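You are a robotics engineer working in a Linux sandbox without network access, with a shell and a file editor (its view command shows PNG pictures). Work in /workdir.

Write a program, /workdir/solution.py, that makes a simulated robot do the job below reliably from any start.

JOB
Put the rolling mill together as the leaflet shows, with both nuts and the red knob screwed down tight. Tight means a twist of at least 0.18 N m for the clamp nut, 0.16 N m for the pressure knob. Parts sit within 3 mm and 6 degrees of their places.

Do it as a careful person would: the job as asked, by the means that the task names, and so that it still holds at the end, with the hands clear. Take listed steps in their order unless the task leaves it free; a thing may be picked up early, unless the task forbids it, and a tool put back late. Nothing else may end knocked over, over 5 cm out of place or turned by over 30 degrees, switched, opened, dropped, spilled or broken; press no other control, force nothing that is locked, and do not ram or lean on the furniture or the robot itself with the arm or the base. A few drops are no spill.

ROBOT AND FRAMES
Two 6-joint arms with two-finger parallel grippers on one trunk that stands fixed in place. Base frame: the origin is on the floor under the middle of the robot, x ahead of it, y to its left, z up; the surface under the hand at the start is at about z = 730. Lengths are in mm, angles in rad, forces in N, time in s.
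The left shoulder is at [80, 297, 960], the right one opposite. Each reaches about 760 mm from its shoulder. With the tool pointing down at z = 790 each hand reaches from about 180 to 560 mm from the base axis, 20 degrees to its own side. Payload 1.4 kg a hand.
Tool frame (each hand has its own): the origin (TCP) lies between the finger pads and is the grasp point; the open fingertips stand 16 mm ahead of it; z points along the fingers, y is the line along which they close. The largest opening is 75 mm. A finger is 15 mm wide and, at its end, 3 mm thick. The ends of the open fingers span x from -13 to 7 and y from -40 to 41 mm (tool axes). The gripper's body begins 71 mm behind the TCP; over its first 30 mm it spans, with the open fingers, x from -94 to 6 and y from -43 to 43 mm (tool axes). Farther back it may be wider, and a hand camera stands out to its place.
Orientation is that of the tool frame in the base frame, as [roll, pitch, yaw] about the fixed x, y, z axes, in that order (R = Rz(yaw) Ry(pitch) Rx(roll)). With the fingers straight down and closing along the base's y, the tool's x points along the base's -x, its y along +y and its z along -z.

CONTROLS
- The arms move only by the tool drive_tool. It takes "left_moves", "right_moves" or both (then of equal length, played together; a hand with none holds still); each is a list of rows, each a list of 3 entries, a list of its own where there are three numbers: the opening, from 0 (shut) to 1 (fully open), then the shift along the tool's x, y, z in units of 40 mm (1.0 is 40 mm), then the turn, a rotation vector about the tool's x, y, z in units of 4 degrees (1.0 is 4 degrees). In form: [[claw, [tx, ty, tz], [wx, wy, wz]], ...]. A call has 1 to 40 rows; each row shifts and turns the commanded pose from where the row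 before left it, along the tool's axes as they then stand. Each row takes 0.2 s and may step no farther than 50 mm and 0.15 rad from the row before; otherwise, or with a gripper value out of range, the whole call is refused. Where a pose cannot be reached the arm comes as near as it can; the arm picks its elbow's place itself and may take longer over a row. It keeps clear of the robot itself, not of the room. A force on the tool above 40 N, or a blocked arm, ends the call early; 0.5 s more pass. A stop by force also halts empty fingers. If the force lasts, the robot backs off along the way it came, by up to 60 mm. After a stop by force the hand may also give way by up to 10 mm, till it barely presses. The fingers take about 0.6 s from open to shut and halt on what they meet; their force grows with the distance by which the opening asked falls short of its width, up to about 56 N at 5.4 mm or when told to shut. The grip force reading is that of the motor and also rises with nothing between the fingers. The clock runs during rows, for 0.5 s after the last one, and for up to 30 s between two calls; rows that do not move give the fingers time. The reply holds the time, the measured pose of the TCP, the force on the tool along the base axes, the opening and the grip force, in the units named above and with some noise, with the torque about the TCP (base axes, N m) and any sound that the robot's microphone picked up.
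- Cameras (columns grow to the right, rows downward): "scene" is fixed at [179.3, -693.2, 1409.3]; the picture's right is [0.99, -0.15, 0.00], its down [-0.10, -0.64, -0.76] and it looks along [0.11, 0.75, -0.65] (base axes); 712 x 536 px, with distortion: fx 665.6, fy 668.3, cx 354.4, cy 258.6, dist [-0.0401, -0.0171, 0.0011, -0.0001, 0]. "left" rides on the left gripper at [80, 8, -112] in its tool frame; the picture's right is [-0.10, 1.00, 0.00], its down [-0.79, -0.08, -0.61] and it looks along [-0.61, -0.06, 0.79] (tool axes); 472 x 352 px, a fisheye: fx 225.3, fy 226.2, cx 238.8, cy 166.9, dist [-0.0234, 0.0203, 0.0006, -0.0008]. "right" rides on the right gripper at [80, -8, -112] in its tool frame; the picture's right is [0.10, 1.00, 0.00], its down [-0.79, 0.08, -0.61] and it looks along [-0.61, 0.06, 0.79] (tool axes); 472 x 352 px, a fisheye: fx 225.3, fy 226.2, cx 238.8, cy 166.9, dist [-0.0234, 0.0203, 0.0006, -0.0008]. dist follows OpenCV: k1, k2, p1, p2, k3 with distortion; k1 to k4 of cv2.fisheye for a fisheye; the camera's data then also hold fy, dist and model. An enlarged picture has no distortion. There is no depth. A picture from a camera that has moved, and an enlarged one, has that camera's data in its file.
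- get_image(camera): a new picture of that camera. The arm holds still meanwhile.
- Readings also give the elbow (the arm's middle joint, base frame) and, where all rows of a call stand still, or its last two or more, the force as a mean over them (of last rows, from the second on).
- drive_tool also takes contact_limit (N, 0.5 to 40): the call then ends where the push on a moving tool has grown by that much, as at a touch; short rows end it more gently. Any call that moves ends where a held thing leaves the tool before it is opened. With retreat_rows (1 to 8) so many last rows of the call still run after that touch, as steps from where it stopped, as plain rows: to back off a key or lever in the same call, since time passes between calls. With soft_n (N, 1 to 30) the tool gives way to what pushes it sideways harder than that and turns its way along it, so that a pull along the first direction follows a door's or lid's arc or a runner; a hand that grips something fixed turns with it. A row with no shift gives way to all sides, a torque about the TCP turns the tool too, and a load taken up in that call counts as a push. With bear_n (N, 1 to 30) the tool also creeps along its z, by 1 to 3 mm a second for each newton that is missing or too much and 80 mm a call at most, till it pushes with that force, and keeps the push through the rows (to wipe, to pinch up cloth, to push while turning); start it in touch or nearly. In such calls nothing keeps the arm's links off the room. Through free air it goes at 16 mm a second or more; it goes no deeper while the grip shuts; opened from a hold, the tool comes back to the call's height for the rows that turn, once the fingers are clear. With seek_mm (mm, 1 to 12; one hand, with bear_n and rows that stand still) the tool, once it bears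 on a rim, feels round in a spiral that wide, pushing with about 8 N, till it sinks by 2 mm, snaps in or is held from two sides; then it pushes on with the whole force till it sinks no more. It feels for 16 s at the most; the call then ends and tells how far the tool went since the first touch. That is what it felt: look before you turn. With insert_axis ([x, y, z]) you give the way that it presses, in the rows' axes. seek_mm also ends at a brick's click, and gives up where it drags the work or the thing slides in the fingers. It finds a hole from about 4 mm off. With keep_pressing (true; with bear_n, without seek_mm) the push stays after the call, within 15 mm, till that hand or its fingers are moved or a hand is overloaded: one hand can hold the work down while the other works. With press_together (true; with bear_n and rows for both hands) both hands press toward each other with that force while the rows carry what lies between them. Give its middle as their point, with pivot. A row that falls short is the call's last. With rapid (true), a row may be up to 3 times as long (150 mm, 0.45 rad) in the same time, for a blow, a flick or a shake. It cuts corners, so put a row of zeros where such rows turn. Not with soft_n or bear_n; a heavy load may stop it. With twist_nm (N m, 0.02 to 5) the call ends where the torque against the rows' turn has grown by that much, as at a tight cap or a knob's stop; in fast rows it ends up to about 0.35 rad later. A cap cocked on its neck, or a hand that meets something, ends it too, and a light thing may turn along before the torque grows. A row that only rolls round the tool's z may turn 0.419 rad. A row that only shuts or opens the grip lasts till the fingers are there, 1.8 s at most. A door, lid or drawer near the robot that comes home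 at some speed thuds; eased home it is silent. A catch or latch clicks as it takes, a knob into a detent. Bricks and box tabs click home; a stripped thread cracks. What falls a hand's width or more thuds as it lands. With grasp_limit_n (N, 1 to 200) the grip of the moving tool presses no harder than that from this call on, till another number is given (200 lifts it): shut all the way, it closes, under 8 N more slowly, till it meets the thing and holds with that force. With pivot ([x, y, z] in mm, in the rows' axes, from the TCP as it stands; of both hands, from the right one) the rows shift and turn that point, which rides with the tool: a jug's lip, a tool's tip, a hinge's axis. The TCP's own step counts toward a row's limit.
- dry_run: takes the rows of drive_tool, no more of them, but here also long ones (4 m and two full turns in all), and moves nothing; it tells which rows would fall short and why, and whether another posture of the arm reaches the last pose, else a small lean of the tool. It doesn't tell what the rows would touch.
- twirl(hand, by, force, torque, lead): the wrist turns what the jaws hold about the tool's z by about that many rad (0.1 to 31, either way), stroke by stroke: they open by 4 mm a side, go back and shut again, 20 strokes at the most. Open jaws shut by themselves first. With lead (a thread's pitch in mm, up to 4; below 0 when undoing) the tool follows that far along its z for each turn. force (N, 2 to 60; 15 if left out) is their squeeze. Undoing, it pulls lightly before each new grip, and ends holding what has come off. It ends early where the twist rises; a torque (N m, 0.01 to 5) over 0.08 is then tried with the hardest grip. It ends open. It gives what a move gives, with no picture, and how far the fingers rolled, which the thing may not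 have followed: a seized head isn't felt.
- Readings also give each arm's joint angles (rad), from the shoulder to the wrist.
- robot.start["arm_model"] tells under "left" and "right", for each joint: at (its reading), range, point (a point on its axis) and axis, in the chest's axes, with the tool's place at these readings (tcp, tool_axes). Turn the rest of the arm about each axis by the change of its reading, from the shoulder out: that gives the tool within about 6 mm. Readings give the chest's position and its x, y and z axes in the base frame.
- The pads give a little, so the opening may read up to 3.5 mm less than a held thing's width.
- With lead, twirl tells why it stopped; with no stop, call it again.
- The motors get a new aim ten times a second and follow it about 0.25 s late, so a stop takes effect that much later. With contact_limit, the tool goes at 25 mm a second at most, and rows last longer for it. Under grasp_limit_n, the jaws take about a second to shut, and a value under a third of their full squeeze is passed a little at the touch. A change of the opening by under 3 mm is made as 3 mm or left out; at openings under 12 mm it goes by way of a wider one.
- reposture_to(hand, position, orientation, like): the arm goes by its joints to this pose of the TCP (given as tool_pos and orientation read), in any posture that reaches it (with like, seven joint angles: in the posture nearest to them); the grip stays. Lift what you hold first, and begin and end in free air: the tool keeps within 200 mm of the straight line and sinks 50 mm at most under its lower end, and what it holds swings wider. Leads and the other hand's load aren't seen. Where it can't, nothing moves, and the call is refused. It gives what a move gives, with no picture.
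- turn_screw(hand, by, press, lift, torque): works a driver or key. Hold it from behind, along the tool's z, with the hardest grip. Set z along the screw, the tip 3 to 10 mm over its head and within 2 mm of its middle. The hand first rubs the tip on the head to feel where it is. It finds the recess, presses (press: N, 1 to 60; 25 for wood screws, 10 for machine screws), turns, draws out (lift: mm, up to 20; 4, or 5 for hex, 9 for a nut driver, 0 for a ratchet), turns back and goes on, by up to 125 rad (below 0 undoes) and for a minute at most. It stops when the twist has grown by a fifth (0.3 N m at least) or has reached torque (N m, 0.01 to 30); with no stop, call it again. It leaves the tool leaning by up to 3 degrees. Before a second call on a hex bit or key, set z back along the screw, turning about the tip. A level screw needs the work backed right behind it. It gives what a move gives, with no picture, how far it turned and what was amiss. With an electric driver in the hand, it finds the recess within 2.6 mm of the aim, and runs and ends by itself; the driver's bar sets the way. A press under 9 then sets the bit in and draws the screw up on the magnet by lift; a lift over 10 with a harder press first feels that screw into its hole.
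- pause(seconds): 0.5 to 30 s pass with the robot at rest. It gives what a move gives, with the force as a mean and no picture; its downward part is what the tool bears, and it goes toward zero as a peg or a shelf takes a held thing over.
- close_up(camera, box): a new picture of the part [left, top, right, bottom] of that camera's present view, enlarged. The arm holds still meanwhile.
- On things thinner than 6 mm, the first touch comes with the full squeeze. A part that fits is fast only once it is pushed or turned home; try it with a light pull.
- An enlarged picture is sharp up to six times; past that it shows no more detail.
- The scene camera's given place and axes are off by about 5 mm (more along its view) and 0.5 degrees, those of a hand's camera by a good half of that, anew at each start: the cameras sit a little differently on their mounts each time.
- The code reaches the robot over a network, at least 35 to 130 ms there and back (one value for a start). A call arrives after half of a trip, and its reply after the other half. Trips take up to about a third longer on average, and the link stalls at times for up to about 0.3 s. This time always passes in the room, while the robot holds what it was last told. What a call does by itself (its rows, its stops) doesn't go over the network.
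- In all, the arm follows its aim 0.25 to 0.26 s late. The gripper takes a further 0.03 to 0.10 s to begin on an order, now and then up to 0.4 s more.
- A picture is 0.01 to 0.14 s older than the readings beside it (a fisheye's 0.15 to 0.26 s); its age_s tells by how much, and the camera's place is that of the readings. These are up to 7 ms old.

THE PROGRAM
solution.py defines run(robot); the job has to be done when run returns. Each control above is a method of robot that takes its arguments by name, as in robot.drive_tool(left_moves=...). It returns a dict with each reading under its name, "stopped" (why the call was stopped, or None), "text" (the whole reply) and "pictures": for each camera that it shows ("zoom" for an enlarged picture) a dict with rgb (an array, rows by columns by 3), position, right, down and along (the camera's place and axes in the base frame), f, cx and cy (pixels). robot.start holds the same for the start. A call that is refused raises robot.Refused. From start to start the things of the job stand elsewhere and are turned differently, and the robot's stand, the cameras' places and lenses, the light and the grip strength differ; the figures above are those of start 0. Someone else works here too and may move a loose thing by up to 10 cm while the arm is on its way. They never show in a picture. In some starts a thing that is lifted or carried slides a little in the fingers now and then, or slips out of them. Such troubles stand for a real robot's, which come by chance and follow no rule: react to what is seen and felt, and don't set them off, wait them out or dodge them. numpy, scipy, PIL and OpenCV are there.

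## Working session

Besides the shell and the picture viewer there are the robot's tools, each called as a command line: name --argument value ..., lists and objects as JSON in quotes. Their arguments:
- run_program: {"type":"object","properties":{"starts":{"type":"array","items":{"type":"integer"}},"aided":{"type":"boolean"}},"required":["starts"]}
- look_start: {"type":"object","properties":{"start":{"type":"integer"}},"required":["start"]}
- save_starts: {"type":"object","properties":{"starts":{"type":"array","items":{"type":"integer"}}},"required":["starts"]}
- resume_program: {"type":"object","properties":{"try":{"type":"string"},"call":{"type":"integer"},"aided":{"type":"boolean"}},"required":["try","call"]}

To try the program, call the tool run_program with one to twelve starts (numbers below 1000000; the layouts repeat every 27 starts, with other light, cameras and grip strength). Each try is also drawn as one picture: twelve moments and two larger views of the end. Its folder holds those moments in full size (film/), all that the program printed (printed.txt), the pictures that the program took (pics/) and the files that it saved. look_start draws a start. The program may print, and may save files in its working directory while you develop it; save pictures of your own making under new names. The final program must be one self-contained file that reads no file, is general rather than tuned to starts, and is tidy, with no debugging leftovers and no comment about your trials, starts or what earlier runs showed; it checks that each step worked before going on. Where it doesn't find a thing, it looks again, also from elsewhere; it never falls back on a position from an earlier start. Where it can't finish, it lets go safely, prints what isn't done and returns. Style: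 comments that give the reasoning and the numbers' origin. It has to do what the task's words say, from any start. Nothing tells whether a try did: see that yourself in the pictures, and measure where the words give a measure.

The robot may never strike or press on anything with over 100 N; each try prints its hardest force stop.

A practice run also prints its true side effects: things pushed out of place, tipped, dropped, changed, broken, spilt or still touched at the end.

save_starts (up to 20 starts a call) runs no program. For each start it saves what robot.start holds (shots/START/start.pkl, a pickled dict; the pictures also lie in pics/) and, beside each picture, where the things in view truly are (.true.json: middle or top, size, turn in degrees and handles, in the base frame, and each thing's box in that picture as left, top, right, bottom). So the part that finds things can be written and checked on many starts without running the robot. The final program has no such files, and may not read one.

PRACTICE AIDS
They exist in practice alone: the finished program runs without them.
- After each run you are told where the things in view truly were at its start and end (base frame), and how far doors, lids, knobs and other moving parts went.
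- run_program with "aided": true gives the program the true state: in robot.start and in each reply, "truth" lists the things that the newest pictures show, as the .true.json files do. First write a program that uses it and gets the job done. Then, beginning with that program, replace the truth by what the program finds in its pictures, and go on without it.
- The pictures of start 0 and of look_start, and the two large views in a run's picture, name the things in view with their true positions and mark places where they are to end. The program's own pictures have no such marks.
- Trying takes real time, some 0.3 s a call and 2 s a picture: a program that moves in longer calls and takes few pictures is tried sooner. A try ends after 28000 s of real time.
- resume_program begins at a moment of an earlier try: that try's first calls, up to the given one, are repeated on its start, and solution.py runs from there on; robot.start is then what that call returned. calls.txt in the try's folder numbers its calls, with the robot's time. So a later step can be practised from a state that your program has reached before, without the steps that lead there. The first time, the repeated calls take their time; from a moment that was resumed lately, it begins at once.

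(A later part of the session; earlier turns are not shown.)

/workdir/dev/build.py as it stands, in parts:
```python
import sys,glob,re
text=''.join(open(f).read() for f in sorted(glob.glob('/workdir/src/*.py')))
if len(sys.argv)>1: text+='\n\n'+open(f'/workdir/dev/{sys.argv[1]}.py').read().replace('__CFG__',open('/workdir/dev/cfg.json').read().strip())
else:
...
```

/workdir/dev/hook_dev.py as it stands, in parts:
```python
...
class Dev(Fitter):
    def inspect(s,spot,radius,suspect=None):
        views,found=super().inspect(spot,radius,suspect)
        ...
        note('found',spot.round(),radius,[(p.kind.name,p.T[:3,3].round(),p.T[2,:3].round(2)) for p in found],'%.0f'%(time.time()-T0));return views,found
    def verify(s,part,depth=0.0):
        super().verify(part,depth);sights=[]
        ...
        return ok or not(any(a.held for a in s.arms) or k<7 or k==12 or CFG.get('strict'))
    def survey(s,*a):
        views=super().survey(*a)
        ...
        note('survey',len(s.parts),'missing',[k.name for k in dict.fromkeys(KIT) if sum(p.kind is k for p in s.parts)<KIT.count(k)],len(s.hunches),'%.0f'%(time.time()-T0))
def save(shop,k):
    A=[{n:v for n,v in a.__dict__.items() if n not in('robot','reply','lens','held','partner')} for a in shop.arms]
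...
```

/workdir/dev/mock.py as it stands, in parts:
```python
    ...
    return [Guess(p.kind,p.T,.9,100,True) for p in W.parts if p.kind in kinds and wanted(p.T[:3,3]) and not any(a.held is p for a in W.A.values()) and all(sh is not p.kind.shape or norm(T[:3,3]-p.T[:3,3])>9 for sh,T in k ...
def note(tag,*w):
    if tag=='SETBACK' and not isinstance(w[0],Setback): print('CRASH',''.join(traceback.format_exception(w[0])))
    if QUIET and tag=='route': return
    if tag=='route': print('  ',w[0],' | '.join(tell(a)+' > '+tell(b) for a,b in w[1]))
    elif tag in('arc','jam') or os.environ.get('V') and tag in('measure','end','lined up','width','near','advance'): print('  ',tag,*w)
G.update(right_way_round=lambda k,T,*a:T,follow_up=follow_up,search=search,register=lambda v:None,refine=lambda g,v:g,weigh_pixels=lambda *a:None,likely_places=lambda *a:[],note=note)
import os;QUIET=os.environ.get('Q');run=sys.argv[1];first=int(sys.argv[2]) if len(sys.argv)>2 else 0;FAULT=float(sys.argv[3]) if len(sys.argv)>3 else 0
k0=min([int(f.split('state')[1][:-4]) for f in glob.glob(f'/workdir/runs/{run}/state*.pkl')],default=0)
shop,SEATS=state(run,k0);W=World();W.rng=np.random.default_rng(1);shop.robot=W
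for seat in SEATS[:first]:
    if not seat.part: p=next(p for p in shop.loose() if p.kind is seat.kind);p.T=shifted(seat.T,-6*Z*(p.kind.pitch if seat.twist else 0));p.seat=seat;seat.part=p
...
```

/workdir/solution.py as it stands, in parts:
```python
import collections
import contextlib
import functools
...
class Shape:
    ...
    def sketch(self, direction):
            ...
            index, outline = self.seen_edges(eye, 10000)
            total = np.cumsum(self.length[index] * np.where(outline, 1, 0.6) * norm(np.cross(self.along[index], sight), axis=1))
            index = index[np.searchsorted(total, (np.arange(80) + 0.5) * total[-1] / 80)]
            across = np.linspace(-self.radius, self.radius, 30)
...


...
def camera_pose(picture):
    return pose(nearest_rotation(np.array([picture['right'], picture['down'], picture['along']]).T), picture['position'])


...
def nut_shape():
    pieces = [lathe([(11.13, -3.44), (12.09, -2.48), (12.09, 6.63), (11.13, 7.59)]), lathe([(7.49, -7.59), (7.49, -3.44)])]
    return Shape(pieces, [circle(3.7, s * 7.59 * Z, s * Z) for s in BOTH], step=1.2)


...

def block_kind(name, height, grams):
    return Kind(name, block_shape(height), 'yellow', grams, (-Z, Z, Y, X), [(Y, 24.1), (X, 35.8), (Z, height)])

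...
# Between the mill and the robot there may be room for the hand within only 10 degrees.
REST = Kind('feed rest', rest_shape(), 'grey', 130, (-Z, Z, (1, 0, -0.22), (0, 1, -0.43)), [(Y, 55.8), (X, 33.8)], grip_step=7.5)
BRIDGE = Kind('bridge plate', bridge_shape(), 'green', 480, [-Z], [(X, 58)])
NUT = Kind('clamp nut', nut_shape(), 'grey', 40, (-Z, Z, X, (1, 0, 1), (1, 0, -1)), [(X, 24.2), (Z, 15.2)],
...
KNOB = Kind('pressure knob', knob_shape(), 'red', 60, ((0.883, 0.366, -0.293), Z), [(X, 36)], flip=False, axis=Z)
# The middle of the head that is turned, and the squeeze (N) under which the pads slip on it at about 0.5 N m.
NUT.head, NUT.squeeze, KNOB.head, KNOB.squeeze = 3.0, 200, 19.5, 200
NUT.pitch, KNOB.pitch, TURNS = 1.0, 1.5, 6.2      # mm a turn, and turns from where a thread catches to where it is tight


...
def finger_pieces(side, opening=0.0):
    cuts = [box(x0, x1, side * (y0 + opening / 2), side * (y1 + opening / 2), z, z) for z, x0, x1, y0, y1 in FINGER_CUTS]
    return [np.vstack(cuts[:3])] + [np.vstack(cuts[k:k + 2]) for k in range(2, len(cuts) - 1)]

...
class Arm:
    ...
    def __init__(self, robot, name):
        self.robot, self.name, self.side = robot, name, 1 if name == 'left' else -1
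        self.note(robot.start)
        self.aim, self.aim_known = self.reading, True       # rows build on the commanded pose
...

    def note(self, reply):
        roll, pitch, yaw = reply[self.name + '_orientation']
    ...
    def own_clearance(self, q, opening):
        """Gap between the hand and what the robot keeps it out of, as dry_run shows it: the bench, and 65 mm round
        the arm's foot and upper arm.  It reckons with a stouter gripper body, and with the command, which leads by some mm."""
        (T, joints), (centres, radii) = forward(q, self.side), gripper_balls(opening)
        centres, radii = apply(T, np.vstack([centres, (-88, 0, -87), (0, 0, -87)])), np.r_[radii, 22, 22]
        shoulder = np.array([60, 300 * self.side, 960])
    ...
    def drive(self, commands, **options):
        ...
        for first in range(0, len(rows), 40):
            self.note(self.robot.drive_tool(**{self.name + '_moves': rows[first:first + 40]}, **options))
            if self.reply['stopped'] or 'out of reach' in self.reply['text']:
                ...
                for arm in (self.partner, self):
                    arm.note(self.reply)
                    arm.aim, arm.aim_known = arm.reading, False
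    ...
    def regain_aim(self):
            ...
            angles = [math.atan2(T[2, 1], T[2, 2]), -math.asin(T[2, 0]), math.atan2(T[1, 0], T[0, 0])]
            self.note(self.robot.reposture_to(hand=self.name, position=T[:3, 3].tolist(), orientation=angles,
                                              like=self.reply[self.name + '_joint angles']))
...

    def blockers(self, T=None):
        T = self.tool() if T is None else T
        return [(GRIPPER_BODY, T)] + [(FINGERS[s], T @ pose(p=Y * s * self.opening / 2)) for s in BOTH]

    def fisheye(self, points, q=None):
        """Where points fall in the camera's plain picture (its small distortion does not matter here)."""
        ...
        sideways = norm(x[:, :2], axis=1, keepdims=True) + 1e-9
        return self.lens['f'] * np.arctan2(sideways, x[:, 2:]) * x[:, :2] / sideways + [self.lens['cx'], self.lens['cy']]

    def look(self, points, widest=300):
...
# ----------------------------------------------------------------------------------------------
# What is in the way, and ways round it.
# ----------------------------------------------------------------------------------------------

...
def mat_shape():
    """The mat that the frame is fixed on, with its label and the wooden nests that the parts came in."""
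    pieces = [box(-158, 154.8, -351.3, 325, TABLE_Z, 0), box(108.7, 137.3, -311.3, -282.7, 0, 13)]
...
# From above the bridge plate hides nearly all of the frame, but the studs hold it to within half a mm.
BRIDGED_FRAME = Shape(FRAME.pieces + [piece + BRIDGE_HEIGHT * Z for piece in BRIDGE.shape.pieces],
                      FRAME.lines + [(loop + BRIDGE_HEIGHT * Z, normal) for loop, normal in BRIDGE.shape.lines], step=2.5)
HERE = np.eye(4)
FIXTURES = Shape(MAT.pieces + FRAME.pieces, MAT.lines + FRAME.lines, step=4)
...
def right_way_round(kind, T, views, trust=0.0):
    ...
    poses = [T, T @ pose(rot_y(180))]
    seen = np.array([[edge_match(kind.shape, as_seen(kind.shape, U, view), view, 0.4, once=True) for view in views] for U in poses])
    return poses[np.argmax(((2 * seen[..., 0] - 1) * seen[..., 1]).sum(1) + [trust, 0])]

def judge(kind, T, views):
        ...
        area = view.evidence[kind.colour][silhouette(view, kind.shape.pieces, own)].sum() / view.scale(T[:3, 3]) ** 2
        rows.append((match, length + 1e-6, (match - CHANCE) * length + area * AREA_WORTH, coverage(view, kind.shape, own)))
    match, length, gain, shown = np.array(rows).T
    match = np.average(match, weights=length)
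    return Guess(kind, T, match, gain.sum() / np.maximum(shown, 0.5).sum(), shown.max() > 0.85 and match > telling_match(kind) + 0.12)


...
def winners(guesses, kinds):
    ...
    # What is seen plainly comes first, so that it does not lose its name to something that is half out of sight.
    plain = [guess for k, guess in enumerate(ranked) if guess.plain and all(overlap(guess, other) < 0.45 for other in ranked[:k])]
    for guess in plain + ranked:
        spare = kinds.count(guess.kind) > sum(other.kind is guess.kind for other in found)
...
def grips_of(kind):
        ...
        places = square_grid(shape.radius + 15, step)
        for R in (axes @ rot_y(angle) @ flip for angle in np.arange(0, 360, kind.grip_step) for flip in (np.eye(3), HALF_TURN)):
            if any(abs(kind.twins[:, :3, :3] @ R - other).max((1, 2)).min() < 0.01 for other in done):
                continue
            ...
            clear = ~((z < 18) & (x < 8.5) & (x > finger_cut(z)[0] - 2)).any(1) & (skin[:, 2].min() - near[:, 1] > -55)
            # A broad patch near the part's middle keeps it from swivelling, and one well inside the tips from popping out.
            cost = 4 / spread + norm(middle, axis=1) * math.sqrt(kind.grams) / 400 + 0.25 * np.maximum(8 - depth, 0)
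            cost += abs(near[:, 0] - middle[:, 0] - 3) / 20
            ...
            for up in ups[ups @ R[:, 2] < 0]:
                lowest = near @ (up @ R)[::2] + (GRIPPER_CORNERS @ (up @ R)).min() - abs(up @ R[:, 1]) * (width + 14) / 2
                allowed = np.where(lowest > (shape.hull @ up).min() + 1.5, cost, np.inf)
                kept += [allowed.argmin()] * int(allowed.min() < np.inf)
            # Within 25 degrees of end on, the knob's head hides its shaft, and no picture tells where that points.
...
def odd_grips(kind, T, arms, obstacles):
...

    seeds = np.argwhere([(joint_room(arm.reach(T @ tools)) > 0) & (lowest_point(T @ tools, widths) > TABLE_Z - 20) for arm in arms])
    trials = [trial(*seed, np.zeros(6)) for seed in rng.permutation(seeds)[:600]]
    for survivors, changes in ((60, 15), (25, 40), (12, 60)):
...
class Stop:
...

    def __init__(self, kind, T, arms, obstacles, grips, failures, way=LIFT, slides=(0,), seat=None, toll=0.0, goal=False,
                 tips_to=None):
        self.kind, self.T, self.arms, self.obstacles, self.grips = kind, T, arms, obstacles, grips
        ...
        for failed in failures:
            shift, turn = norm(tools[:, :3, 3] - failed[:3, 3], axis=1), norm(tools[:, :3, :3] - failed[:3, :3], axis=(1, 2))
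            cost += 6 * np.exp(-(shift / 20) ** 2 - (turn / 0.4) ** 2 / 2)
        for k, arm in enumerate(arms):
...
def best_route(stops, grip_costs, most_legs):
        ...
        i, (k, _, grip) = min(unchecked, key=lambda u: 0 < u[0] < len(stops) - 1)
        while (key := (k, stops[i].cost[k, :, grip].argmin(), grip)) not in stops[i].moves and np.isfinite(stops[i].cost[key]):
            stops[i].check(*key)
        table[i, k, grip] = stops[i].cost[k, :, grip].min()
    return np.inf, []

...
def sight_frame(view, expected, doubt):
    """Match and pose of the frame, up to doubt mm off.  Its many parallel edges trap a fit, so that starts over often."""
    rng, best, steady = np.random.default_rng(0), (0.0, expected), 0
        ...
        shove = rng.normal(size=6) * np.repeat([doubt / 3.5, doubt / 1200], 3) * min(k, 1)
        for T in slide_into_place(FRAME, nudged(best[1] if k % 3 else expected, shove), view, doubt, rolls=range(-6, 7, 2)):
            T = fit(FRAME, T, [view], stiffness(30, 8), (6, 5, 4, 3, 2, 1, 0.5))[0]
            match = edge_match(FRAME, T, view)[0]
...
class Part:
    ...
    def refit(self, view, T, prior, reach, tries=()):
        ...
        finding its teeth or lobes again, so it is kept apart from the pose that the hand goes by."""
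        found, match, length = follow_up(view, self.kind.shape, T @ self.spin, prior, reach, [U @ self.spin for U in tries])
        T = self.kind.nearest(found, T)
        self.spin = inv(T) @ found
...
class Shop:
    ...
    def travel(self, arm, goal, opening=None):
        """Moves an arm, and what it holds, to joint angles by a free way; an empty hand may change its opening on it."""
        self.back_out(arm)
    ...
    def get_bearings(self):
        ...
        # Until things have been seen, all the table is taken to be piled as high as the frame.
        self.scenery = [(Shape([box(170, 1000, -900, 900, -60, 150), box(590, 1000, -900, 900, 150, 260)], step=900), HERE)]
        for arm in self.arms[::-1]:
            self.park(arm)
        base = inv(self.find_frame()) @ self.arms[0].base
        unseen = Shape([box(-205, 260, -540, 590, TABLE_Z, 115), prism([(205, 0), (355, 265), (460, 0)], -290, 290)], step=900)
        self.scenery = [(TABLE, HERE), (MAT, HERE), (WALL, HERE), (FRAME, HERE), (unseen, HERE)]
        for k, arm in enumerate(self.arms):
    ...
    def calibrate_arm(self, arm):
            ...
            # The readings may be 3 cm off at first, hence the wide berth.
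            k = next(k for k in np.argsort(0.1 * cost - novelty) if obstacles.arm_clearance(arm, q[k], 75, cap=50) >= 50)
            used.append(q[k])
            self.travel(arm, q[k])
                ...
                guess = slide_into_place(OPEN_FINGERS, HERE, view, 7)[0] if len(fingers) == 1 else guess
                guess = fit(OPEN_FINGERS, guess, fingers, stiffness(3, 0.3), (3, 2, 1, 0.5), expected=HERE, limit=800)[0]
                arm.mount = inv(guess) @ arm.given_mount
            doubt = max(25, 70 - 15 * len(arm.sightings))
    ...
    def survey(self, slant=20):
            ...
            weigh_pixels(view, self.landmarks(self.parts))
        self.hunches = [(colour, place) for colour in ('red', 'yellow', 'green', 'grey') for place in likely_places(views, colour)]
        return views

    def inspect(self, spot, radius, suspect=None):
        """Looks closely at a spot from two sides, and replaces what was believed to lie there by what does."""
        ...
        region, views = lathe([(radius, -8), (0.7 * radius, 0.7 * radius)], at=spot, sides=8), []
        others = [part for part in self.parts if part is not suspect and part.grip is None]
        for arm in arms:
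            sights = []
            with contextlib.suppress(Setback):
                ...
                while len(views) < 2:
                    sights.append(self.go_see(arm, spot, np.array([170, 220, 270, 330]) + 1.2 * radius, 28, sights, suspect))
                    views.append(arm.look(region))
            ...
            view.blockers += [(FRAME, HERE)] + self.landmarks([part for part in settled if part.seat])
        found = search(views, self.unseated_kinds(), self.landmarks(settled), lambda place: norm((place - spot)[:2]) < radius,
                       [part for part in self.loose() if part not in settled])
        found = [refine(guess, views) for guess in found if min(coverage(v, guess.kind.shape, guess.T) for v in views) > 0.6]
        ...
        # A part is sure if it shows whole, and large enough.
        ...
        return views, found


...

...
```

```bash
cd /workdir && rm -rf dev/src033 && cp -r src dev/src033 && cat > dev/tidy1.py <<'E'
def edit(name,*pairs):
    p='/workdir/src/'+name+'.py';s=open(p).read()
    for a,b in pairs:
        assert s.count(a)==1,(name,a,s.count(a))
        s=s.replace(a,b)
    open(p,'w').write(s)
edit('a_geom',
('import collections\n','''"""Puts the rolling mill together as its leaflet shows, and screws down both nuts and the knob.

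The arms are soft and their readings are some mm and degrees off, while the parts fit within about 1 mm.
So everything goes by sight: the hand cameras fit edge models of the parts and of the mill's frame to
enlarged pictures, and a part is lined up against the frame as one and the same camera sees them both.

The file goes from the general to the particular: geometry, pictures, the kit, the arms, obstacles,
finding parts, choosing grips, the workplace, and the assembly itself with run() at its end.
"""

import collections
'''),
('''            total = np.cumsum(self.length[index] * np.where(outline, 1, 0.6) * norm(np.cross(self.along[index], sight), axis=1))
''','''            foreshortening = norm(np.cross(self.along[index], sight), axis=1)
            total = np.cumsum(self.length[index] * np.where(outline, 1, 0.6) * foreshortening)
'''))
edit('b_view',
('''    return pose(nearest_rotation(np.array([picture['right'], picture['down'], picture['along']]).T), picture['position'])
''','''    axes = np.array([picture['right'], picture['down'], picture['along']]).T
    return pose(nearest_rotation(axes), picture['position'])
'''))
edit('c_parts',
('''(11.13, 7.59)]), lathe([(7.49''','''(11.13, 7.59)]),
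              lathe([(7.49'''),
('''(0, 1, -0.43)), [(Y, 55.8), (X, 33.8)], grip_step=7.5)''','''(0, 1, -0.43)),
            [(Y, 55.8), (X, 33.8)], grip_step=7.5)'''),
('''# The middle of the head that is turned, and the squeeze (N) under which the pads slip on it at about 0.5 N m.
NUT.head, NUT.squeeze, KNOB.head, KNOB.squeeze = 3.0, 200, 19.5, 200
NUT.pitch, KNOB.pitch, TURNS = 1.0, 1.5, 6.2      # mm a turn, and turns from where a thread catches to where it is tight
''','''NUT.head, KNOB.head = 3.0, 19.5                   # the middle of the head that is turned, along the part's z
NUT.pitch, KNOB.pitch = 1.0, 1.5                  # mm that a turn takes it down
TURNS = 6.2                                       # from where a thread catches to where it is tight
'''),
('''def block_kind(name, height, grams):''','''# Weights are from the parts' volumes and materials; they only serve to allow for the arm's sag.
def block_kind(name, height, grams):'''))
edit('d_robot',
('''    cuts = [box(x0, x1, side * (y0 + opening / 2), side * (y1 + opening / 2), z, z) for z''','''    cuts = [box(x0, x1, side * (y0 + opening / 2), side * (y1 + opening / 2), z, z)
            for z'''),
('''        """Gap between the hand and what the robot keeps it out of, as dry_run shows it: the bench, and 65 mm round
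        the arm's foot and upper arm.  It reckons with a stouter gripper body, and with the command, which leads by some mm."""
''','''        """Gap between the hand and what the robot keeps it out of, as dry_run shows it: the bench, and 65 mm round
        the arm's foot and upper arm.  The robot reckons with a stouter gripper body than the true one, and with
        the command, which leads by some mm."""
'''),
('''        return self.lens['f'] * np.arctan2(sideways, x[:, 2:]) * x[:, :2] / sideways + [self.lens['cx'], self.lens['cy']]
''','''        angle = np.arctan2(sideways, x[:, 2:])
        return self.lens['f'] * angle * x[:, :2] / sideways + [self.lens['cx'], self.lens['cy']]
'''),
('''    def blockers(self, T=None):
        T = self.tool() if T is None else T
        return [(GRIPPER_BODY, T)] + [(FINGERS[s], T @ pose(p=Y * s * self.opening / 2)) for s in BOTH]

''',''),
('self.note(robot.start)','self.read(robot.start)'),('def note(self, reply)','def read(self, reply)'),
('self.note(self.robot.drive_tool','self.read(self.robot.drive_tool'),('arm.note(self.reply)','arm.read(self.reply)'),
('self.note(self.robot.reposture_to','self.read(self.robot.reposture_to'))
edit('e_room',('that the frame is fixed on','that the frame stands on'),
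('# What is in the way, and ways round it.\n','''# What is in the way, and ways round it.  The table, the wall and the mat were measured from
# pictures; their places are given from the mill's frame, which is found anew each time.
'''))
edit('f_find',
('''BRIDGED_FRAME = Shape(FRAME.pieces + [piece + BRIDGE_HEIGHT * Z for piece in BRIDGE.shape.pieces],
                      FRAME.lines + [(loop + BRIDGE_HEIGHT * Z, normal) for loop, normal in BRIDGE.shape.lines], step=2.5)
''','''BRIDGED_FRAME = Shape(FRAME.pieces + [piece + BRIDGE_HEIGHT * Z for piece in BRIDGE.shape.pieces],
                      FRAME.lines + [(loop + BRIDGE_HEIGHT * Z, up) for loop, up in BRIDGE.shape.lines], step=2.5)
'''),
('''once=True) for view in views] for U in poses])''','''once=True) for view in views]
                     for U in poses])'''),
('''        rows.append((match, length + 1e-6, (match - CHANCE) * length + area * AREA_WORTH, coverage(view, kind.shape, own)))
''','''        gain = (match - CHANCE) * length + area * AREA_WORTH
        rows.append((match, length + 1e-6, gain, coverage(view, kind.shape, own)))
'''),
('''    return Guess(kind, T, match, gain.sum() / np.maximum(shown, 0.5).sum(), shown.max() > 0.85 and match > telling_match(kind) + 0.12)
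''','''    plain = shown.max() > 0.85 and match > telling_match(kind) + 0.12
    return Guess(kind, T, match, gain.sum() / np.maximum(shown, 0.5).sum(), plain)
'''),
('''in enumerate(ranked) if guess.plain and''','''in enumerate(ranked)
             if guess.plain and'''))
edit('f_plan',
('''        for R in (axes @ rot_y(angle) @ flip for angle in np.arange(0, 360, kind.grip_step) for flip in (np.eye(3), HALF_TURN)):
''','''        for angle, flip in itertools.product(np.arange(0, 360, kind.grip_step), (np.eye(3), HALF_TURN)):
            R = axes @ rot_y(angle) @ flip
'''),
('''            # A broad patch near the part's middle keeps it from swivelling, and one well inside the tips from popping out.
''','''            # A broad patch near the part's middle keeps it from swivelling; one well inside the tips, from popping out.
'''),
('''                lowest = near @ (up @ R)[::2] + (GRIPPER_CORNERS @ (up @ R)).min() - abs(up @ R[:, 1]) * (width + 14) / 2
''','''                lowest = near @ (up @ R)[::2] + (GRIPPER_CORNERS @ (up @ R)).min()
                lowest -= abs(up @ R[:, 1]) * (width + 14) / 2
'''),
('''    seeds = np.argwhere([(joint_room(arm.reach(T @ tools)) > 0) & (lowest_point(T @ tools, widths) > TABLE_Z - 20) for arm in arms])
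''','''    above_ground = lowest_point(T @ tools, widths) > TABLE_Z - 20
    seeds = np.argwhere([(joint_room(arm.reach(T @ tools)) > 0) & above_ground for arm in arms])
'''),
('''failures, way=LIFT, slides=(0,), seat=None, toll=0.0, goal=False,
                 tips_to=None):''','''failures,
                 way=LIFT, slides=(0,), seat=None, toll=0.0, goal=False, tips_to=None):'''),
('''            shift, turn = norm(tools[:, :3, 3] - failed[:3, 3], axis=1), norm(tools[:, :3, :3] - failed[:3, :3], axis=(1, 2))
''','''            shift, turn = norm((tools - failed)[:, :3, 3], axis=1), norm((tools - failed)[:, :3, :3], axis=(1, 2))
'''),
('''        while (key := (k, stops[i].cost[k, :, grip].argmin(), grip)) not in stops[i].moves and np.isfinite(stops[i].cost[key]):
            stops[i].check(*key)
        table[i, k, grip] = stops[i].cost[k, :, grip].min()
''','''        stop = stops[i]
        while (key := (k, stop.cost[k, :, grip].argmin(), grip)) not in stop.moves and np.isfinite(stop.cost[key]):
            stop.check(*key)
        table[i, k, grip] = stop.cost[k, :, grip].min()
'''))
edit('g_shop',
('''up to doubt mm off.  Its many parallel edges trap a fit, so that starts over often."""''','''up to doubt mm off.  Its parallel edges trap a fit, so that starts over often."""'''),
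('''        for T in slide_into_place(FRAME, nudged(best[1] if k % 3 else expected, shove), view, doubt, rolls=range(-6, 7, 2)):
''','''        start = nudged(best[1] if k % 3 else expected, shove)
        for T in slide_into_place(FRAME, start, view, doubt, rolls=range(-6, 7, 2)):
'''),
('''        found, match, length = follow_up(view, self.kind.shape, T @ self.spin, prior, reach, [U @ self.spin for U in tries])
''','''        tries = [U @ self.spin for U in tries]
        found, match, length = follow_up(view, self.kind.shape, T @ self.spin, prior, reach, tries)
'''),
('''by a free way; an empty hand may change its opening on it."""''','''by a free way; an empty hand may change its opening."""'''),
('''        self.scenery = [(Shape([box(170, 1000, -900, 900, -60, 150), box(590, 1000, -900, 900, 150, 260)], step=900), HERE)]
''','''        pile = Shape([box(170, 1000, -900, 900, -60, 150), box(590, 1000, -900, 900, 150, 260)], step=900)
        self.scenery = [(pile, HERE)]
'''),
('''        unseen = Shape([box(-205, 260, -540, 590, TABLE_Z, 115), prism([(205, 0), (355, 265), (460, 0)], -290, 290)], step=900)
''','''        # Then it is room for the tallest part anywhere, and for the leaflet anywhere behind the mat.
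        unseen = Shape([box(-205, 260, -540, 590, TABLE_Z, 115),
                        prism([(205, 0), (355, 265), (460, 0)], -290, 290)], step=900)
'''),
('''np.argsort(0.1 * cost - novelty) if obstacles.arm_clearance(arm, q[k], 75, cap=50) >= 50)''','''np.argsort(0.1 * cost - novelty)
                     if obstacles.arm_clearance(arm, q[k], FULL_OPENING, cap=50) >= 50)'''),
('''(3, 2, 1, 0.5), expected=HERE, limit=800)[0]
                arm.mount''','''(3, 2, 1, 0.5), HERE, limit=800)[0]
                arm.mount'''),
(''''green', 'grey') for place in likely_places(views, colour)]
        return views
''',''''green', 'grey')
                        for place in likely_places(views, colour)]
        note('SURVEY', views)
'''),
('''        others = [part for part in self.parts if part is not suspect and part.grip is None]
''','''        others = [part for part in self.parts if part is not suspect and part.grip is None]
        distances = np.array([170, 220, 270, 330]) + 1.2 * radius
'''),
('''spot, np.array([170, 220, 270, 330]) + 1.2 * radius, 28''','''spot, distances, 28'''),
('''self.landmarks(settled), lambda place: norm((place - spot)[:2]) < radius,
''','''self.landmarks(settled),
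                       lambda place: norm((place - spot)[:2]) < radius,
'''),
('''for guess in found if min(coverage(v, guess.kind.shape, guess.T) for v in views) > 0.6]''','''for guess in found
                 if min(coverage(view, guess.kind.shape, guess.T) for view in views) > 0.6]'''),
('''        return views, found
''','''        note('INSPECTED', views, found, spot, radius)
        return found
'''))
edit('h_work',
('''                    self.check_on(min(known, key=lambda part: (self.route(part, seat, direct=True)[0], norm(part.T[:3, 3]))))
''','''                    known.sort(key=lambda part: (self.route(part, seat, direct=True)[0], norm(part.T[:3, 3])))
                    self.check_on(known[0])
'''),
('radius + 18, part)[1]:','radius + 18, part):'),
('''            poses += self.free_poses(part, rests, keep_off if seat else [*keep_off, lathe([(60, 0), (130, 0)], at=(0, -20, 0))])
''','''            round_the_mill = lathe([(60, 0), (130, 0)], at=(0, -20, 0))
            poses += self.free_poses(part, rests, keep_off if seat else [*keep_off, round_the_mill])
'''),
('''# Near the ground the hand can tilt through 75 degrees only, so a part may have to tip the last bit by itself.''','''# Near the ground the hand tilts through 75 degrees only, so a part may have to tip the last bit by itself.'''),
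('''        T, match, length = part.refit(self.look_at(arm, part, part.T, reach / 2), part.T, stiffness(reach / 2.5, 2.5), reach)
''','''        view = self.look_at(arm, part, part.T, reach / 2)
        T, match, length = part.refit(view, part.T, stiffness(reach / 2.5, 2.5), reach)
'''),
('''        swivels = np.outer([-0.3, -0.12, 0.12, 0.3], Y)
        for turns, degrees in ((swivels, [3, 8, 3]), (itertools.product((-0.22, 0, 0.22), (-0.7, -0.35, 0, 0.35, 0.7), (-0.25, 0, 0.25)), [8, 20, 8])):
''','''        # Mostly it has at most swivelled about that line; only if no such pose fits are all kinds of turns tried.
        swivels = np.outer([-0.3, -0.12, 0.12, 0.3], Y)
        tumbles = itertools.product((-0.22, 0, 0.22), (-0.7, -0.35, 0, 0.35, 0.7), (-0.25, 0, 0.25))
        for turns, degrees in ((swivels, [3, 8, 3]), (tumbles, [8, 20, 8])):
'''),
('''eye), depth * sight) for roll in''','''eye), depth * sight)
                 for roll in'''),
('''        """Corrects the open hand's place by sight until it is within these limits (tool axes) of a hold, or off it by some shift."""
''','''        """Corrects the open hand's place by sight until it is at a hold, shifted so far, within limits (tool axes)."""
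'''),
('''            if attempt == 2 or norm(miss) > 20:     # friction leaves it 10 mm off at the most: beyond that it has met something
''','''            # Friction leaves it 10 mm off at the most: well beyond that it has met something.
            if attempt == 2 or norm(miss) > 20:
'''),
('''        """The part may have given way in the fingers, so only a sight tells whether it is home; False if far from it."""''','''        """The part may give way in the fingers, so only a sight tells whether it is home; False if far from it."""'''),
('''if not move.slide or corner[2] > move.slide + 5] + [move.slide * Z]
''','''if not move.slide or corner[2] > move.slide + 5]
        corners.append(move.slide * Z)
'''),
('''for a long stroke on a nut or the knob with the hand little tilted."""''','''for a long stroke on a nut or the knob with little tilt."""'''),
('''            low, high = (arm.reach(shifted(part.seat.T, height * Z) @ holds) for height in (-TURNS * part.kind.pitch, 20))
''','''            low, high = (arm.reach(shifted(part.seat.T, z * Z) @ holds) for z in (-TURNS * part.kind.pitch, 20))
'''),
('''                arm.jaws(0, 2, grasp_limit_n=part.kind.squeeze)
''','''                arm.jaws(0, 2)                      # the pads slip at about 0.5 N m, which spares the thread
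'''),
('arm.jaws(opening, 2, grasp_limit_n=200)','arm.jaws(opening, 2)'),
('''        obstacles = [self.obstacles(arm, self.loose(), True, [(s.kind.shape, s.T) for s in before]) for arm in self.arms]
''','''        built = [(seat.kind.shape, seat.T) for seat in before]
        obstacles = [self.obstacles(arm, self.loose(), alone=True, extra=built) for arm in self.arms]
'''),
('''for part in self.loose() if norm(part.T[:3, 3]) < 230 and''','''for part in self.loose()
                        if norm(part.T[:3, 3]) < 230 and'''))
E
python dev/tidy1.py && python - <<'E'
p='/workdir/dev/hook_dev.py';s=open(p).read()
a=s.index("    def inspect(s,spot");b=s.index("    def verify(s")
s=s[:a]+"    def __init__(s,r): super().__init__(r);SHOP[0]=s\n"+s[b:]
a=s.index("    def survey(s,*a)");b=s.index("def save(shop")
s=s[:a]+s[b:]
s=s.replace("def note(tag,*w):\n","""def note(tag,*w):
    s=SHOP[0]
    if tag=='INSPECTED':
        views,found,spot,radius=w
        for v in views: note('inspect',v,[(p.kind.shape,p.T) for p in found])
        return note('found',spot.round(),radius,[(p.kind.name,p.T[:3,3].round(),p.T[2,:3].round(2)) for p in found],'%.0f'%(time.time()-T0))
    if tag=='SURVEY':
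        pickle.dump(dict(views=[pack(v) for v in w[0]],bases=[a.base for a in s.arms],cal=[(a.offsets,a.mount) for a in s.arms]),open('survey.pkl','wb'))
        return note('survey',len(s.parts),'missing',[k.name for k in dict.fromkeys(KIT) if sum(p.kind is k for p in s.parts)<KIT.count(k)],len(s.hunches),'%.0f'%(time.time()-T0))
""")
open(p,'w').write(s)
E
echo '{"truth":0,"undo":0}' > dev/cfg.json; python dev/build.py && awk 'length($0)>120{print FNR": "length($0)}' solution.py; cat dev/mock.py | cut -c1-220; df -h /workdir | tail -1
```

```text
2498 lines
"""Offline smoke test: ideal sight, backlash joints, no contact.  python dev/mock.py RUN [first] [fault]"""
import sys;sys.path.insert(0,'/workdir/dev')
import lib,types,traceback
from st import *
G=lib.__dict__
class World:
    Refused=RuntimeError
    def __init__(s): s.clock=0;s.calls=0
    def reply(s,stopped=None):
        r=dict(stopped=stopped,text='the commanded pose is now the measured one' if stopped else '',clock=s.clock)
        for a in s.A.values():
            T=forward(a.q,a.side)[0];n=a.name
            r.update({n+'_tool_pos':T[:3,3].tolist(),n+'_orientation':[math.atan2(T[2,1],T[2,2]),-math.asin(T[2,0]),math.atan2(T[1,0],T[0,0])],n+'_width':a.w,n+'_joint angles':[0]*7,n+'_ft_torque':[0,0,0],n+'_force':[0,0
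        return r
    def tool(s,a): return a.base@forward(a.q+a.offsets,a.side)[0]
    def drive_tool(s,left_moves=None,right_moves=None,twist_nm=None,**k):
        a=s.A['left' if left_moves else 'right'];rows=left_moves or right_moves;s.calls+=1;assert len(rows)<=40;had=a.held
        for claw,t,w in rows:
            assert norm(t)*40<=50 and np.radians(4*norm(w))<=.15 and 0<=claw<=1
            a.cmd=a.cmd@pose(rot(np.radians(4*np.array(w))),40*np.array(t));s.clock+=.2
            q=backward(a.cmd,a.side);assert np.isfinite(q).all()
            if joint_room(q)<-.01: print('   OUT OF REACH',q)
            sag=EMPTY_SAG
            if had and a.held and claw*75<a.w and not(len(rows)==2 and claw==0):
                h=(a.base@forward(a.q+a.offsets+np.vstack([np.zeros(6),1e-4*np.eye(6)]),a.side)[0]@a.grip)[:,2,3];sag=sag+(h[1:]-h[0])/1e-4*9.81e-6*a.held.kind.grams/SPRING
            was=s.tool(a);a.q=np.clip(a.q,q-sag-FRICTION*.8,q-sag+FRICTION*.8);T=s.tool(a);w=claw*75
            if a.held and a.held.on is not None:
                a.held.turns-=rotvec(T[:3,:3]@was[:3,:3].T)[2]/6.283;a.held.T=shifted(a.held.on.T,-min(a.held.turns,6)*a.held.kind.pitch*Z)
                if a.held.turns>6 and twist_nm: a.cmd=forward(a.q,a.side)[0];return s.reply('the torque grew by the amount asked')
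            elif a.held and w<a.w:
                a.held.T=T@a.grip
                if FAULT and s.rng.random()<FAULT and a.held.T[2,3]>60:
                    p=a.held;a.held=None;a.w=0;at=p.T[:3,3]*[1,1,0]
                    if abs(at[:2]).max()<120: at[1]=np.sign(at[1])*170
                    p.T=shifted(p.kind.rests[0],at+ground_level(at)*Z);print('   DROP',p.kind.name,at.round());a.cmd=forward(a.q,a.side)[0];return s.reply('the held thing left the tool')
            if a.held and w>a.w+2:
                p=a.held;a.held=None
                for seat in SEATS:
                    if seat.kind is p.kind and p.on is None and norm(np.cross(p.T[:3,3]-seat.T[:3,3],unit(seat.way[0])))<4 and norm(p.T[:3,3]-seat.T[:3,3])<seat.slide+6:
                        p.T=seat.T
                        if seat.twist: p.on=seat;p.turns=0
                        break
            if not a.held and w<a.w:
                for p in s.parts:
                    line=apply(inv(p.T)@T,[(x,y,z) for x in(-14,-8,-3,1,5) for z in range(-8,15,2) if x>finger_cut(z)[0] for y in np.arange(-a.w/2,a.w/2,.25)]).reshape(-1,len(np.arange(-a.w/2,a.w/2,.25)),3)
                    inside=(p.kind.shape.distance(line.reshape(-1,3))<0).reshape(len(line),-1).any(0)
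                    if inside.any():
                        i=np.flatnonzero(inside);width=(i[-1]-i[0])*.25
                        if w<width: a.held=p;a.w=width-1;p.T=p.T if p.on else shifted(p.T,-T[:3,1]*((i[-1]+i[0])/8-len(inside)/8));a.grip=inv(T)@p.T;break
            if not a.held: a.w=w
        s.clock+=.6;return s.reply()
    def close_up(s,camera,box):
        a=s.A[camera];T=forward(a.q,a.side)[0]@a.given_mount;s.calls+=1
        return dict(pictures=dict(zoom=dict(rgb=np.zeros((472,472,3),np.uint8),right=T[:3,0],down=T[:3,1],along=T[:3,2],position=T[:3,3],f=100.,cx=236,cy=236)))
    def get_image(s,camera): return dict(s.reply(),**s.close_up(camera,None))
    def reposture_to(s,hand,position,orientation,like):
        a=s.A[hand];r,p,y=orientation;a.cmd=pose(rot(Z*y)@rot(Y*p)@rot(X*r),position);return s.reply()
    def pause(s,seconds): s.clock+=seconds;return s.reply()
def follow_up(view,shape,T,prior,reach,tries=()):
    if shape in(FRAME,BRIDGED_FRAME): return HERE,.9,500
    near=[p for p in W.parts if p.kind.shape is shape and norm(p.T[:3,3]-T[:3,3])<reach+6]
    return (near[0].kind.nearest(near[0].T,T),.9,300) if near else (T,.1,300)
def search(views,kinds,known,wanted=lambda p:True,believed=()):
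    return [Guess(p.kind,p.T,.9,100,True) for p in W.parts if p.kind in kinds and wanted(p.T[:3,3]) and not any(a.held is p for a in W.A.values()) and all(sh is not p.kind.shape or norm(T[:3,3]-p.T[:3,3])>9 for sh,T in k
def note(tag,*w):
    if tag=='SETBACK' and not isinstance(w[0],Setback): print('CRASH',''.join(traceback.format_exception(w[0])))
    if QUIET and tag=='route': return
    if tag=='route': print('  ',w[0],' | '.join(tell(a)+' > '+tell(b) for a,b in w[1]))
    elif tag in('arc','jam') or os.environ.get('V') and tag in('measure','end','lined up','width','near','advance'): print('  ',tag,*w)
G.update(right_way_round=lambda k,T,*a:T,follow_up=follow_up,search=search,register=lambda v:None,refine=lambda g,v:g,weigh_pixels=lambda *a:None,likely_places=lambda *a:[],note=note)
import os;QUIET=os.environ.get('Q');run=sys.argv[1];first=int(sys.argv[2]) if len(sys.argv)>2 else 0;FAULT=float(sys.argv[3]) if len(sys.argv)>3 else 0
k0=min([int(f.split('state')[1][:-4]) for f in glob.glob(f'/workdir/runs/{run}/state*.pkl')],default=0)
shop,SEATS=state(run,k0);W=World();W.rng=np.random.default_rng(1);shop.robot=W
for seat in SEATS[:first]:
    if not seat.part: p=next(p for p in shop.loose() if p.kind is seat.kind);p.T=shifted(seat.T,-6*Z*(p.kind.pitch if seat.twist else 0));p.seat=seat;seat.part=p
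W.parts=[types.SimpleNamespace(kind=p.kind,T=p.T,on=None) for p in shop.parts]
W.A={a.name:types.SimpleNamespace(name=a.name,side=a.side,q=a.q,cmd=a.aim,w=a.opening,held=None,base=a.base,offsets=a.offsets,given_mount=a.given_mount) for a in shop.arms}
for a in shop.arms: a.robot=W
if first==0 or os.environ.get('ROOM'): shop.make_room(SEATS);print('room',W.clock)
for k,seat in enumerate(SEATS[:int(os.environ.get("LAST",15))+1]):
    if k>=first:
        t=time.process_time();c=W.clock;ok=shop.install(seat);print(k,seat.kind.name,'ok' if ok else 'FAILED','cpu %.0f sim %.0f'%(time.process_time()-t,W.clock-c),flush=True)
        if not ok:
            if any(a.held for a in shop.arms): sys.exit()
            p=min((p for p in shop.loose() if p.kind is seat.kind),key=lambda p:not p.sure);w=min(W.parts,key=lambda w:norm(w.T-p.T));w.T=p.T=seat.T;p.seat=seat;seat.part=p
for seat in SEATS[9:12]*("LAST" not in os.environ): print(shop.install(seat))
for a in shop.arms: shop.manages(shop.withdraw,a)
print('total sim',W.clock,'calls',W.calls)
print('MB',__import__('resource').getrusage(0).ru_maxrss//1024)
/dev/vda        252G   11G   71G  14% /
```

```bash
cd /workdir && export OMP_NUM_THREADS=1 Q=1 && (for l in 23 0 7 19 21; do timeout 280 python dev/mock.py $l > /tmp/m$l.txt 2>&1; done & for l in 2 13 20 25; do timeout 280 python dev/mock.py $l > /tmp/m$l.txt 2>&1; done; wait); for l in 0 2 7 13 19 20 21 23 25; do echo "== $l: $(grep -c ' ok ' /tmp/m$l.txt) ok; $(grep -v ' ok \|True\|^room\|^MB' /tmp/m$l.txt | tr '\n' ';' | cut -c1-300)"; done
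```

```text
Still running in the background as job /tmp/bash_jobs.1000/2d0081e9bc64 (pid 9407).
```

```bash
cat /tmp/bash_jobs.1000/2d0081e9bc64/stdout
```

```text
== 0: 16 ok;    arc left 208 14.999999999999996;   arc left 240 0.0;   arc left 216 14.999999999999996;total sim 1650.800000000184 calls 841;
== 2: 16 ok;    arc right 176 14.999999999999996;   arc left 232 0.0;   arc left 184 14.999999999999996;total sim 1529.6000000001636 calls 778;
== 7: 16 ok;    arc left 176 14.999999999999996;   arc left 232 0.0;   arc left 184 14.999999999999996;total sim 1557.4000000001674 calls 791;
== 13: 16 ok;    arc left 232 0.0;   arc left 240 0.0;   arc left 232 0.0;total sim 1594.2000000001772 calls 786;
== 19: 11 ok; 
== 20: 16 ok;    arc left 208 14.999999999999996;   arc left 240 0.0;   arc left 216 14.999999999999996;total sim 1658.6000000001868 calls 818;
== 21: 11 ok; 
== 23: 16 ok;    arc left 144 29.999999999999993;   arc left 216 14.999999999999996;   arc left 128 14.999999999999996;total sim 1542.80000000016 calls 820;
== 25: 16 ok;    arc left 232 0.0;   arc left 232 0.0;   arc left 240 0.0;total sim 1636.000000000184 calls 816;
```

```bash
cd /workdir && export OMP_NUM_THREADS=1 && cat /tmp/m19.txt | tr '\n' ';'; echo; cat /tmp/m21.txt | tr '\n' ';'; echo; (LAST=11 ROOM=1 timeout 550 python dev/mock.py 19 11 > /tmp/m19.txt 2>&1 & LAST=11 ROOM=1 timeout 550 python dev/mock.py 21 11 > /tmp/m21.txt 2>&1; wait); cut -c1-200 /tmp/m19.txt /tmp/m21.txt
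```

```text
room 0;0 short bearing block ok cpu 5 sim 51;1 short bearing block ok cpu 1 sim 60;2 plain roller ok cpu 3 sim 63;3 tall bearing block ok cpu 10 sim 59;4 tall bearing block ok cpu 27 sim 141;5 dimpled roller ok cpu 4 sim 61;6 pressure yoke ok cpu 4 sim 62;7 steel gear ok cpu 79 sim 88;8 steel gear ok cpu 49 sim 101;9 gear guard ok cpu 3 sim 71;10 hand wheel ok cpu 2 sim 55;
room 0;0 short bearing block ok cpu 3 sim 48;1 short bearing block ok cpu 1 sim 63;2 plain roller ok cpu 3 sim 70;3 tall bearing block ok cpu 9 sim 53;4 tall bearing block ok cpu 3 sim 57;5 dimpled roller ok cpu 4 sim 61;6 pressure yoke ok cpu 2 sim 59;7 steel gear ok cpu 43 sim 162;8 steel gear ok cpu 39 sim 83;9 gear guard ok cpu 3 sim 65;10 hand wheel ok cpu 3 sim 50;
room 0
   feed rest l tilt15 z[ 0.2 -0.2 -1. ] x[-0.6  0.8 -0.3] w34+22 s0 @[124. 109.  53.] > l tilt15 z[ 0.2  0.1 -1. ] x[-0.8 -0.5 -0.3] w34+22 s0 @[ 28. 149.  53.]
   feed rest l tilt30 z[ 0.2 -0.4 -0.9] x[-0.4  0.7 -0.5] w56+19 s0 @[ 20. 166.  61.] > l tilt30 z[ 0.5  0.  -0.9] x[-0.9  0.  -0.5] w56+16 s0 @[-67.   0.  74.]
11 feed rest ok cpu 190 sim 91
total sim 96.20000000000063 calls 54
MB 165
room 0
   feed rest l tilt8 z[-0.1 -0.  -1. ] x[-1.  -0.   0.1] w56+19 s0 @[-150.   19.   48.] > l tilt8 z[ 0.   0.1 -1. ] x[-0.   1.   0.1] w56+19 s0 @[-110.  124.   48.]
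   feed rest r tilt30 z[-0.   0.5 -0.9] x[-0.  -0.9 -0.5] w56+19 s0 @[-111.  103.   62.] > r tilt30 z[ 0.5  0.  -0.9] x[-0.9  0.  -0.5] w56+16 s0 @[-67.   0.  74.]
11 feed rest ok cpu 281 sim 96
total sim 102.0000000000007 calls 51
MB 167
```

```bash
cd /workdir && export OMP_NUM_THREADS=1 && cat > dev/prof.py <<'E'
import sys
sys.path.insert(0,'/workdir/dev')
import lib
from st import *
shop,seats=state(sys.argv[1],0);k=int(sys.argv[2])
for seat in seats[:k]:
    p=next(p for p in shop.loose() if p.kind is seat.kind);p.T=seat.T;p.seat=seat;seat.part=p
part=next(p for p in shop.loose() if p.kind is seats[k].kind);part.sure=True
br=lib.best_route
def best_route(stops,g,n):
    t=time.process_time();r=br(stops,g,n);c=[len(s.moves) for s in stops]
    print('route',len(stops),len(g),n,'cpu %.0f'%(time.process_time()-t),r[0],'checks first',c[0],'last',c[-1],'mid',sum(c[1:-1]),flush=True);return r
lib.best_route=best_route
import cProfile,pstats
pr=cProfile.Profile();pr.enable();shop.plan(part,seats[k],[]);pr.disable()
pstats.Stats(pr).sort_stats('cumtime').print_stats(9)
E
(timeout 500 python dev/prof.py 21 11 > /tmp/p1.txt 2>&1 & timeout 500 python dev/prof.py 19 11 > /tmp/p2.txt 2>&1; wait); grep -v '^$' /tmp/p1.txt | cut -c1-130;  grep -v '^$' /tmp/p2.txt | cut -c1-130
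```

```text
route 2 1969 1 cpu 18 inf checks first 960 last 640 mid 0
route 250 1969 4 cpu 287 11.064604875069659 checks first 1159 last 901 mid 9342
         104559833 function calls (104559823 primitive calls) in 312.543 seconds
   Ordered by: cumulative time
   List reduced from 260 to 9 due to restriction <9>
   ncalls  tottime  percall  cumtime  percall filename:lineno(function)
        1    0.000    0.000  312.582  312.582 /workdir/src/h_work.py:120(plan)
        1    0.001    0.001  312.579  312.579 /workdir/src/h_work.py:71(route)
        2    0.001    0.001  311.630  155.815 /workdir/dev/prof.py:10(best_route)
        2   52.739   26.369  311.629  155.814 /workdir/src/f_plan.py:209(best_route)
    11402    1.100    0.000  209.146    0.018 /workdir/src/f_plan.py:145(check)
    37430    0.846    0.000  189.689    0.005 /workdir/src/f_plan.py:136(clearance)
   195661    1.314    0.000  171.409    0.001 /workdir/src/e_room.py:59(arm_clearance)
   391330   17.850    0.000   67.204    0.000 /workdir/src/e_room.py:39(clearance)
  4752369   53.724    0.000   53.724    0.000 {method 'reduce' of 'numpy.ufunc' objects}
route 2 1969 1 cpu 7 inf checks first 397 last 257 mid 0
route 250 1969 4 cpu 183 11.190207719547182 checks first 397 last 901 mid 5941
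         64021274 function calls (64021264 primitive calls) in 192.984 seconds
   Ordered by: cumulative time
   List reduced from 260 to 9 due to restriction <9>
   ncalls  tottime  percall  cumtime  percall filename:lineno(function)
        1    0.000    0.000  193.010  193.010 /workdir/src/h_work.py:120(plan)
        1    0.001    0.001  193.007  193.007 /workdir/src/h_work.py:71(route)
        2    0.001    0.001  192.102   96.051 /workdir/dev/prof.py:10(best_route)
        2   34.880   17.440  192.100   96.050 /workdir/src/f_plan.py:209(best_route)
     7239    0.636    0.000  125.486    0.017 /workdir/src/f_plan.py:145(check)
    23899    0.483    0.000  113.529    0.005 /workdir/src/f_plan.py:136(clearance)
   123903    0.804    0.000  102.470    0.001 /workdir/src/e_room.py:59(arm_clearance)
   247814   11.348    0.000   43.091    0.000 /workdir/src/e_room.py:39(clearance)
  3011380   33.890    0.000   33.890    0.000 {method 'reduce' of 'numpy.ufunc' objects}
```

```bash
cd /workdir && export OMP_NUM_THREADS=1 && python - <<'E'
exec(open('/workdir/dev/tidy1.py').read().split("edit('a_geom'")[0])
edit('f_plan',
("        cost = 1.2 * (1 + tools[:, 2, 2])\n","        cost = 0.5 + 1.2 * (1 + tools[:, 2, 2])      # an upright hand is the best\n"),
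("for spare in (16, 7) if self.seat else (22, 14, 9):","for spare, risk in ((16, 0), (7, 0.25)) if self.seat else ((22, 0), (14, 0.3), (9, 0.8)):"),
("slide / 8 + (3 if self.seat else 12) / spare","slide / 8 + risk"),
("if best[0] < 1.5 + slide / 8:","if best[0] < 1.3 + slide / 8:"))
E
(timeout 500 python dev/prof.py 21 11 > /tmp/p1.txt 2>&1 & timeout 500 python dev/prof.py 19 11 > /tmp/p2.txt 2>&1; wait); grep '^route' /tmp/p1.txt /tmp/p2.txt | cut -c1-130
```

```text
/tmp/p1.txt:route 2 1969 1 cpu 22 inf checks first 951 last 640 mid 0
/tmp/p1.txt:route 250 1969 4 cpu 5 11.240740891915362 checks first 951 last 782 mid 5
/tmp/p2.txt:route 2 1969 1 cpu 8 inf checks first 397 last 257 mid 0
/tmp/p2.txt:route 250 1969 4 cpu 11 11.366345643741518 checks first 397 last 660 mid 2
```

```bash
cd /workdir && export OMP_NUM_THREADS=1 Q=1 && (for l in 23 0 7 19 21 5 14; do timeout 280 python dev/mock.py $l > /tmp/m$l.txt 2>&1; done & for l in 2 13 20 25 22 15 16; do timeout 280 python dev/mock.py $l > /tmp/m$l.txt 2>&1; done; wait); for l in 0 2 7 13 19 20 21 23 25 5 14 22 15 16; do echo "== $l: $(grep -c ' ok ' /tmp/m$l.txt) ok; cpu $(awk '/ ok /{s+=$(NF-2)} END{print s}' /tmp/m$l.txt) $(grep -v ' ok \|True\|^room\|^MB\|arc' /tmp/m$l.txt | tr '\n' ';' | cut -c1-300)"; done
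```

```text
Still running in the background as job /tmp/bash_jobs.1000/f9e1717680e1 (pid 9871).
```

```bash
cd /workdir && cat /tmp/bash_jobs.1000/f9e1717680e1/stdout; python dev/build.py hook_dev; rm -rf dev/src034; cp -r src dev/src034
```

```text
== 0: 16 ok; cpu 115 total sim 1650.800000000184 calls 841;
== 2: 16 ok; cpu 78 total sim 1529.6000000001636 calls 778;
== 7: 16 ok; cpu 85 total sim 1583.200000000171 calls 801;
== 13: 16 ok; cpu 118 total sim 1594.2000000001772 calls 786;
== 19: 16 ok; cpu 112 total sim 1670.2000000001892 calls 823;
== 20: 16 ok; cpu 81 total sim 1658.6000000001868 calls 818;
== 21: 16 ok; cpu 100 total sim 1636.2000000001817 calls 811;
== 23: 16 ok; cpu 98 total sim 1542.80000000016 calls 820;
== 25: 16 ok; cpu 127 total sim 1636.000000000184 calls 816;
== 5: 16 ok; cpu 62 total sim 1673.2000000001756 calls 899;
== 14: 16 ok; cpu 112 total sim 1779.6000000001916 calls 959;
== 22: 16 ok; cpu 106 total sim 1638.6000000001839 calls 807;
== 15: 16 ok; cpu 77 total sim 1723.400000000189 calls 890;
== 16: 16 ok; cpu 110 total sim 1740.600000000189 calls 914;
2612 lines
```

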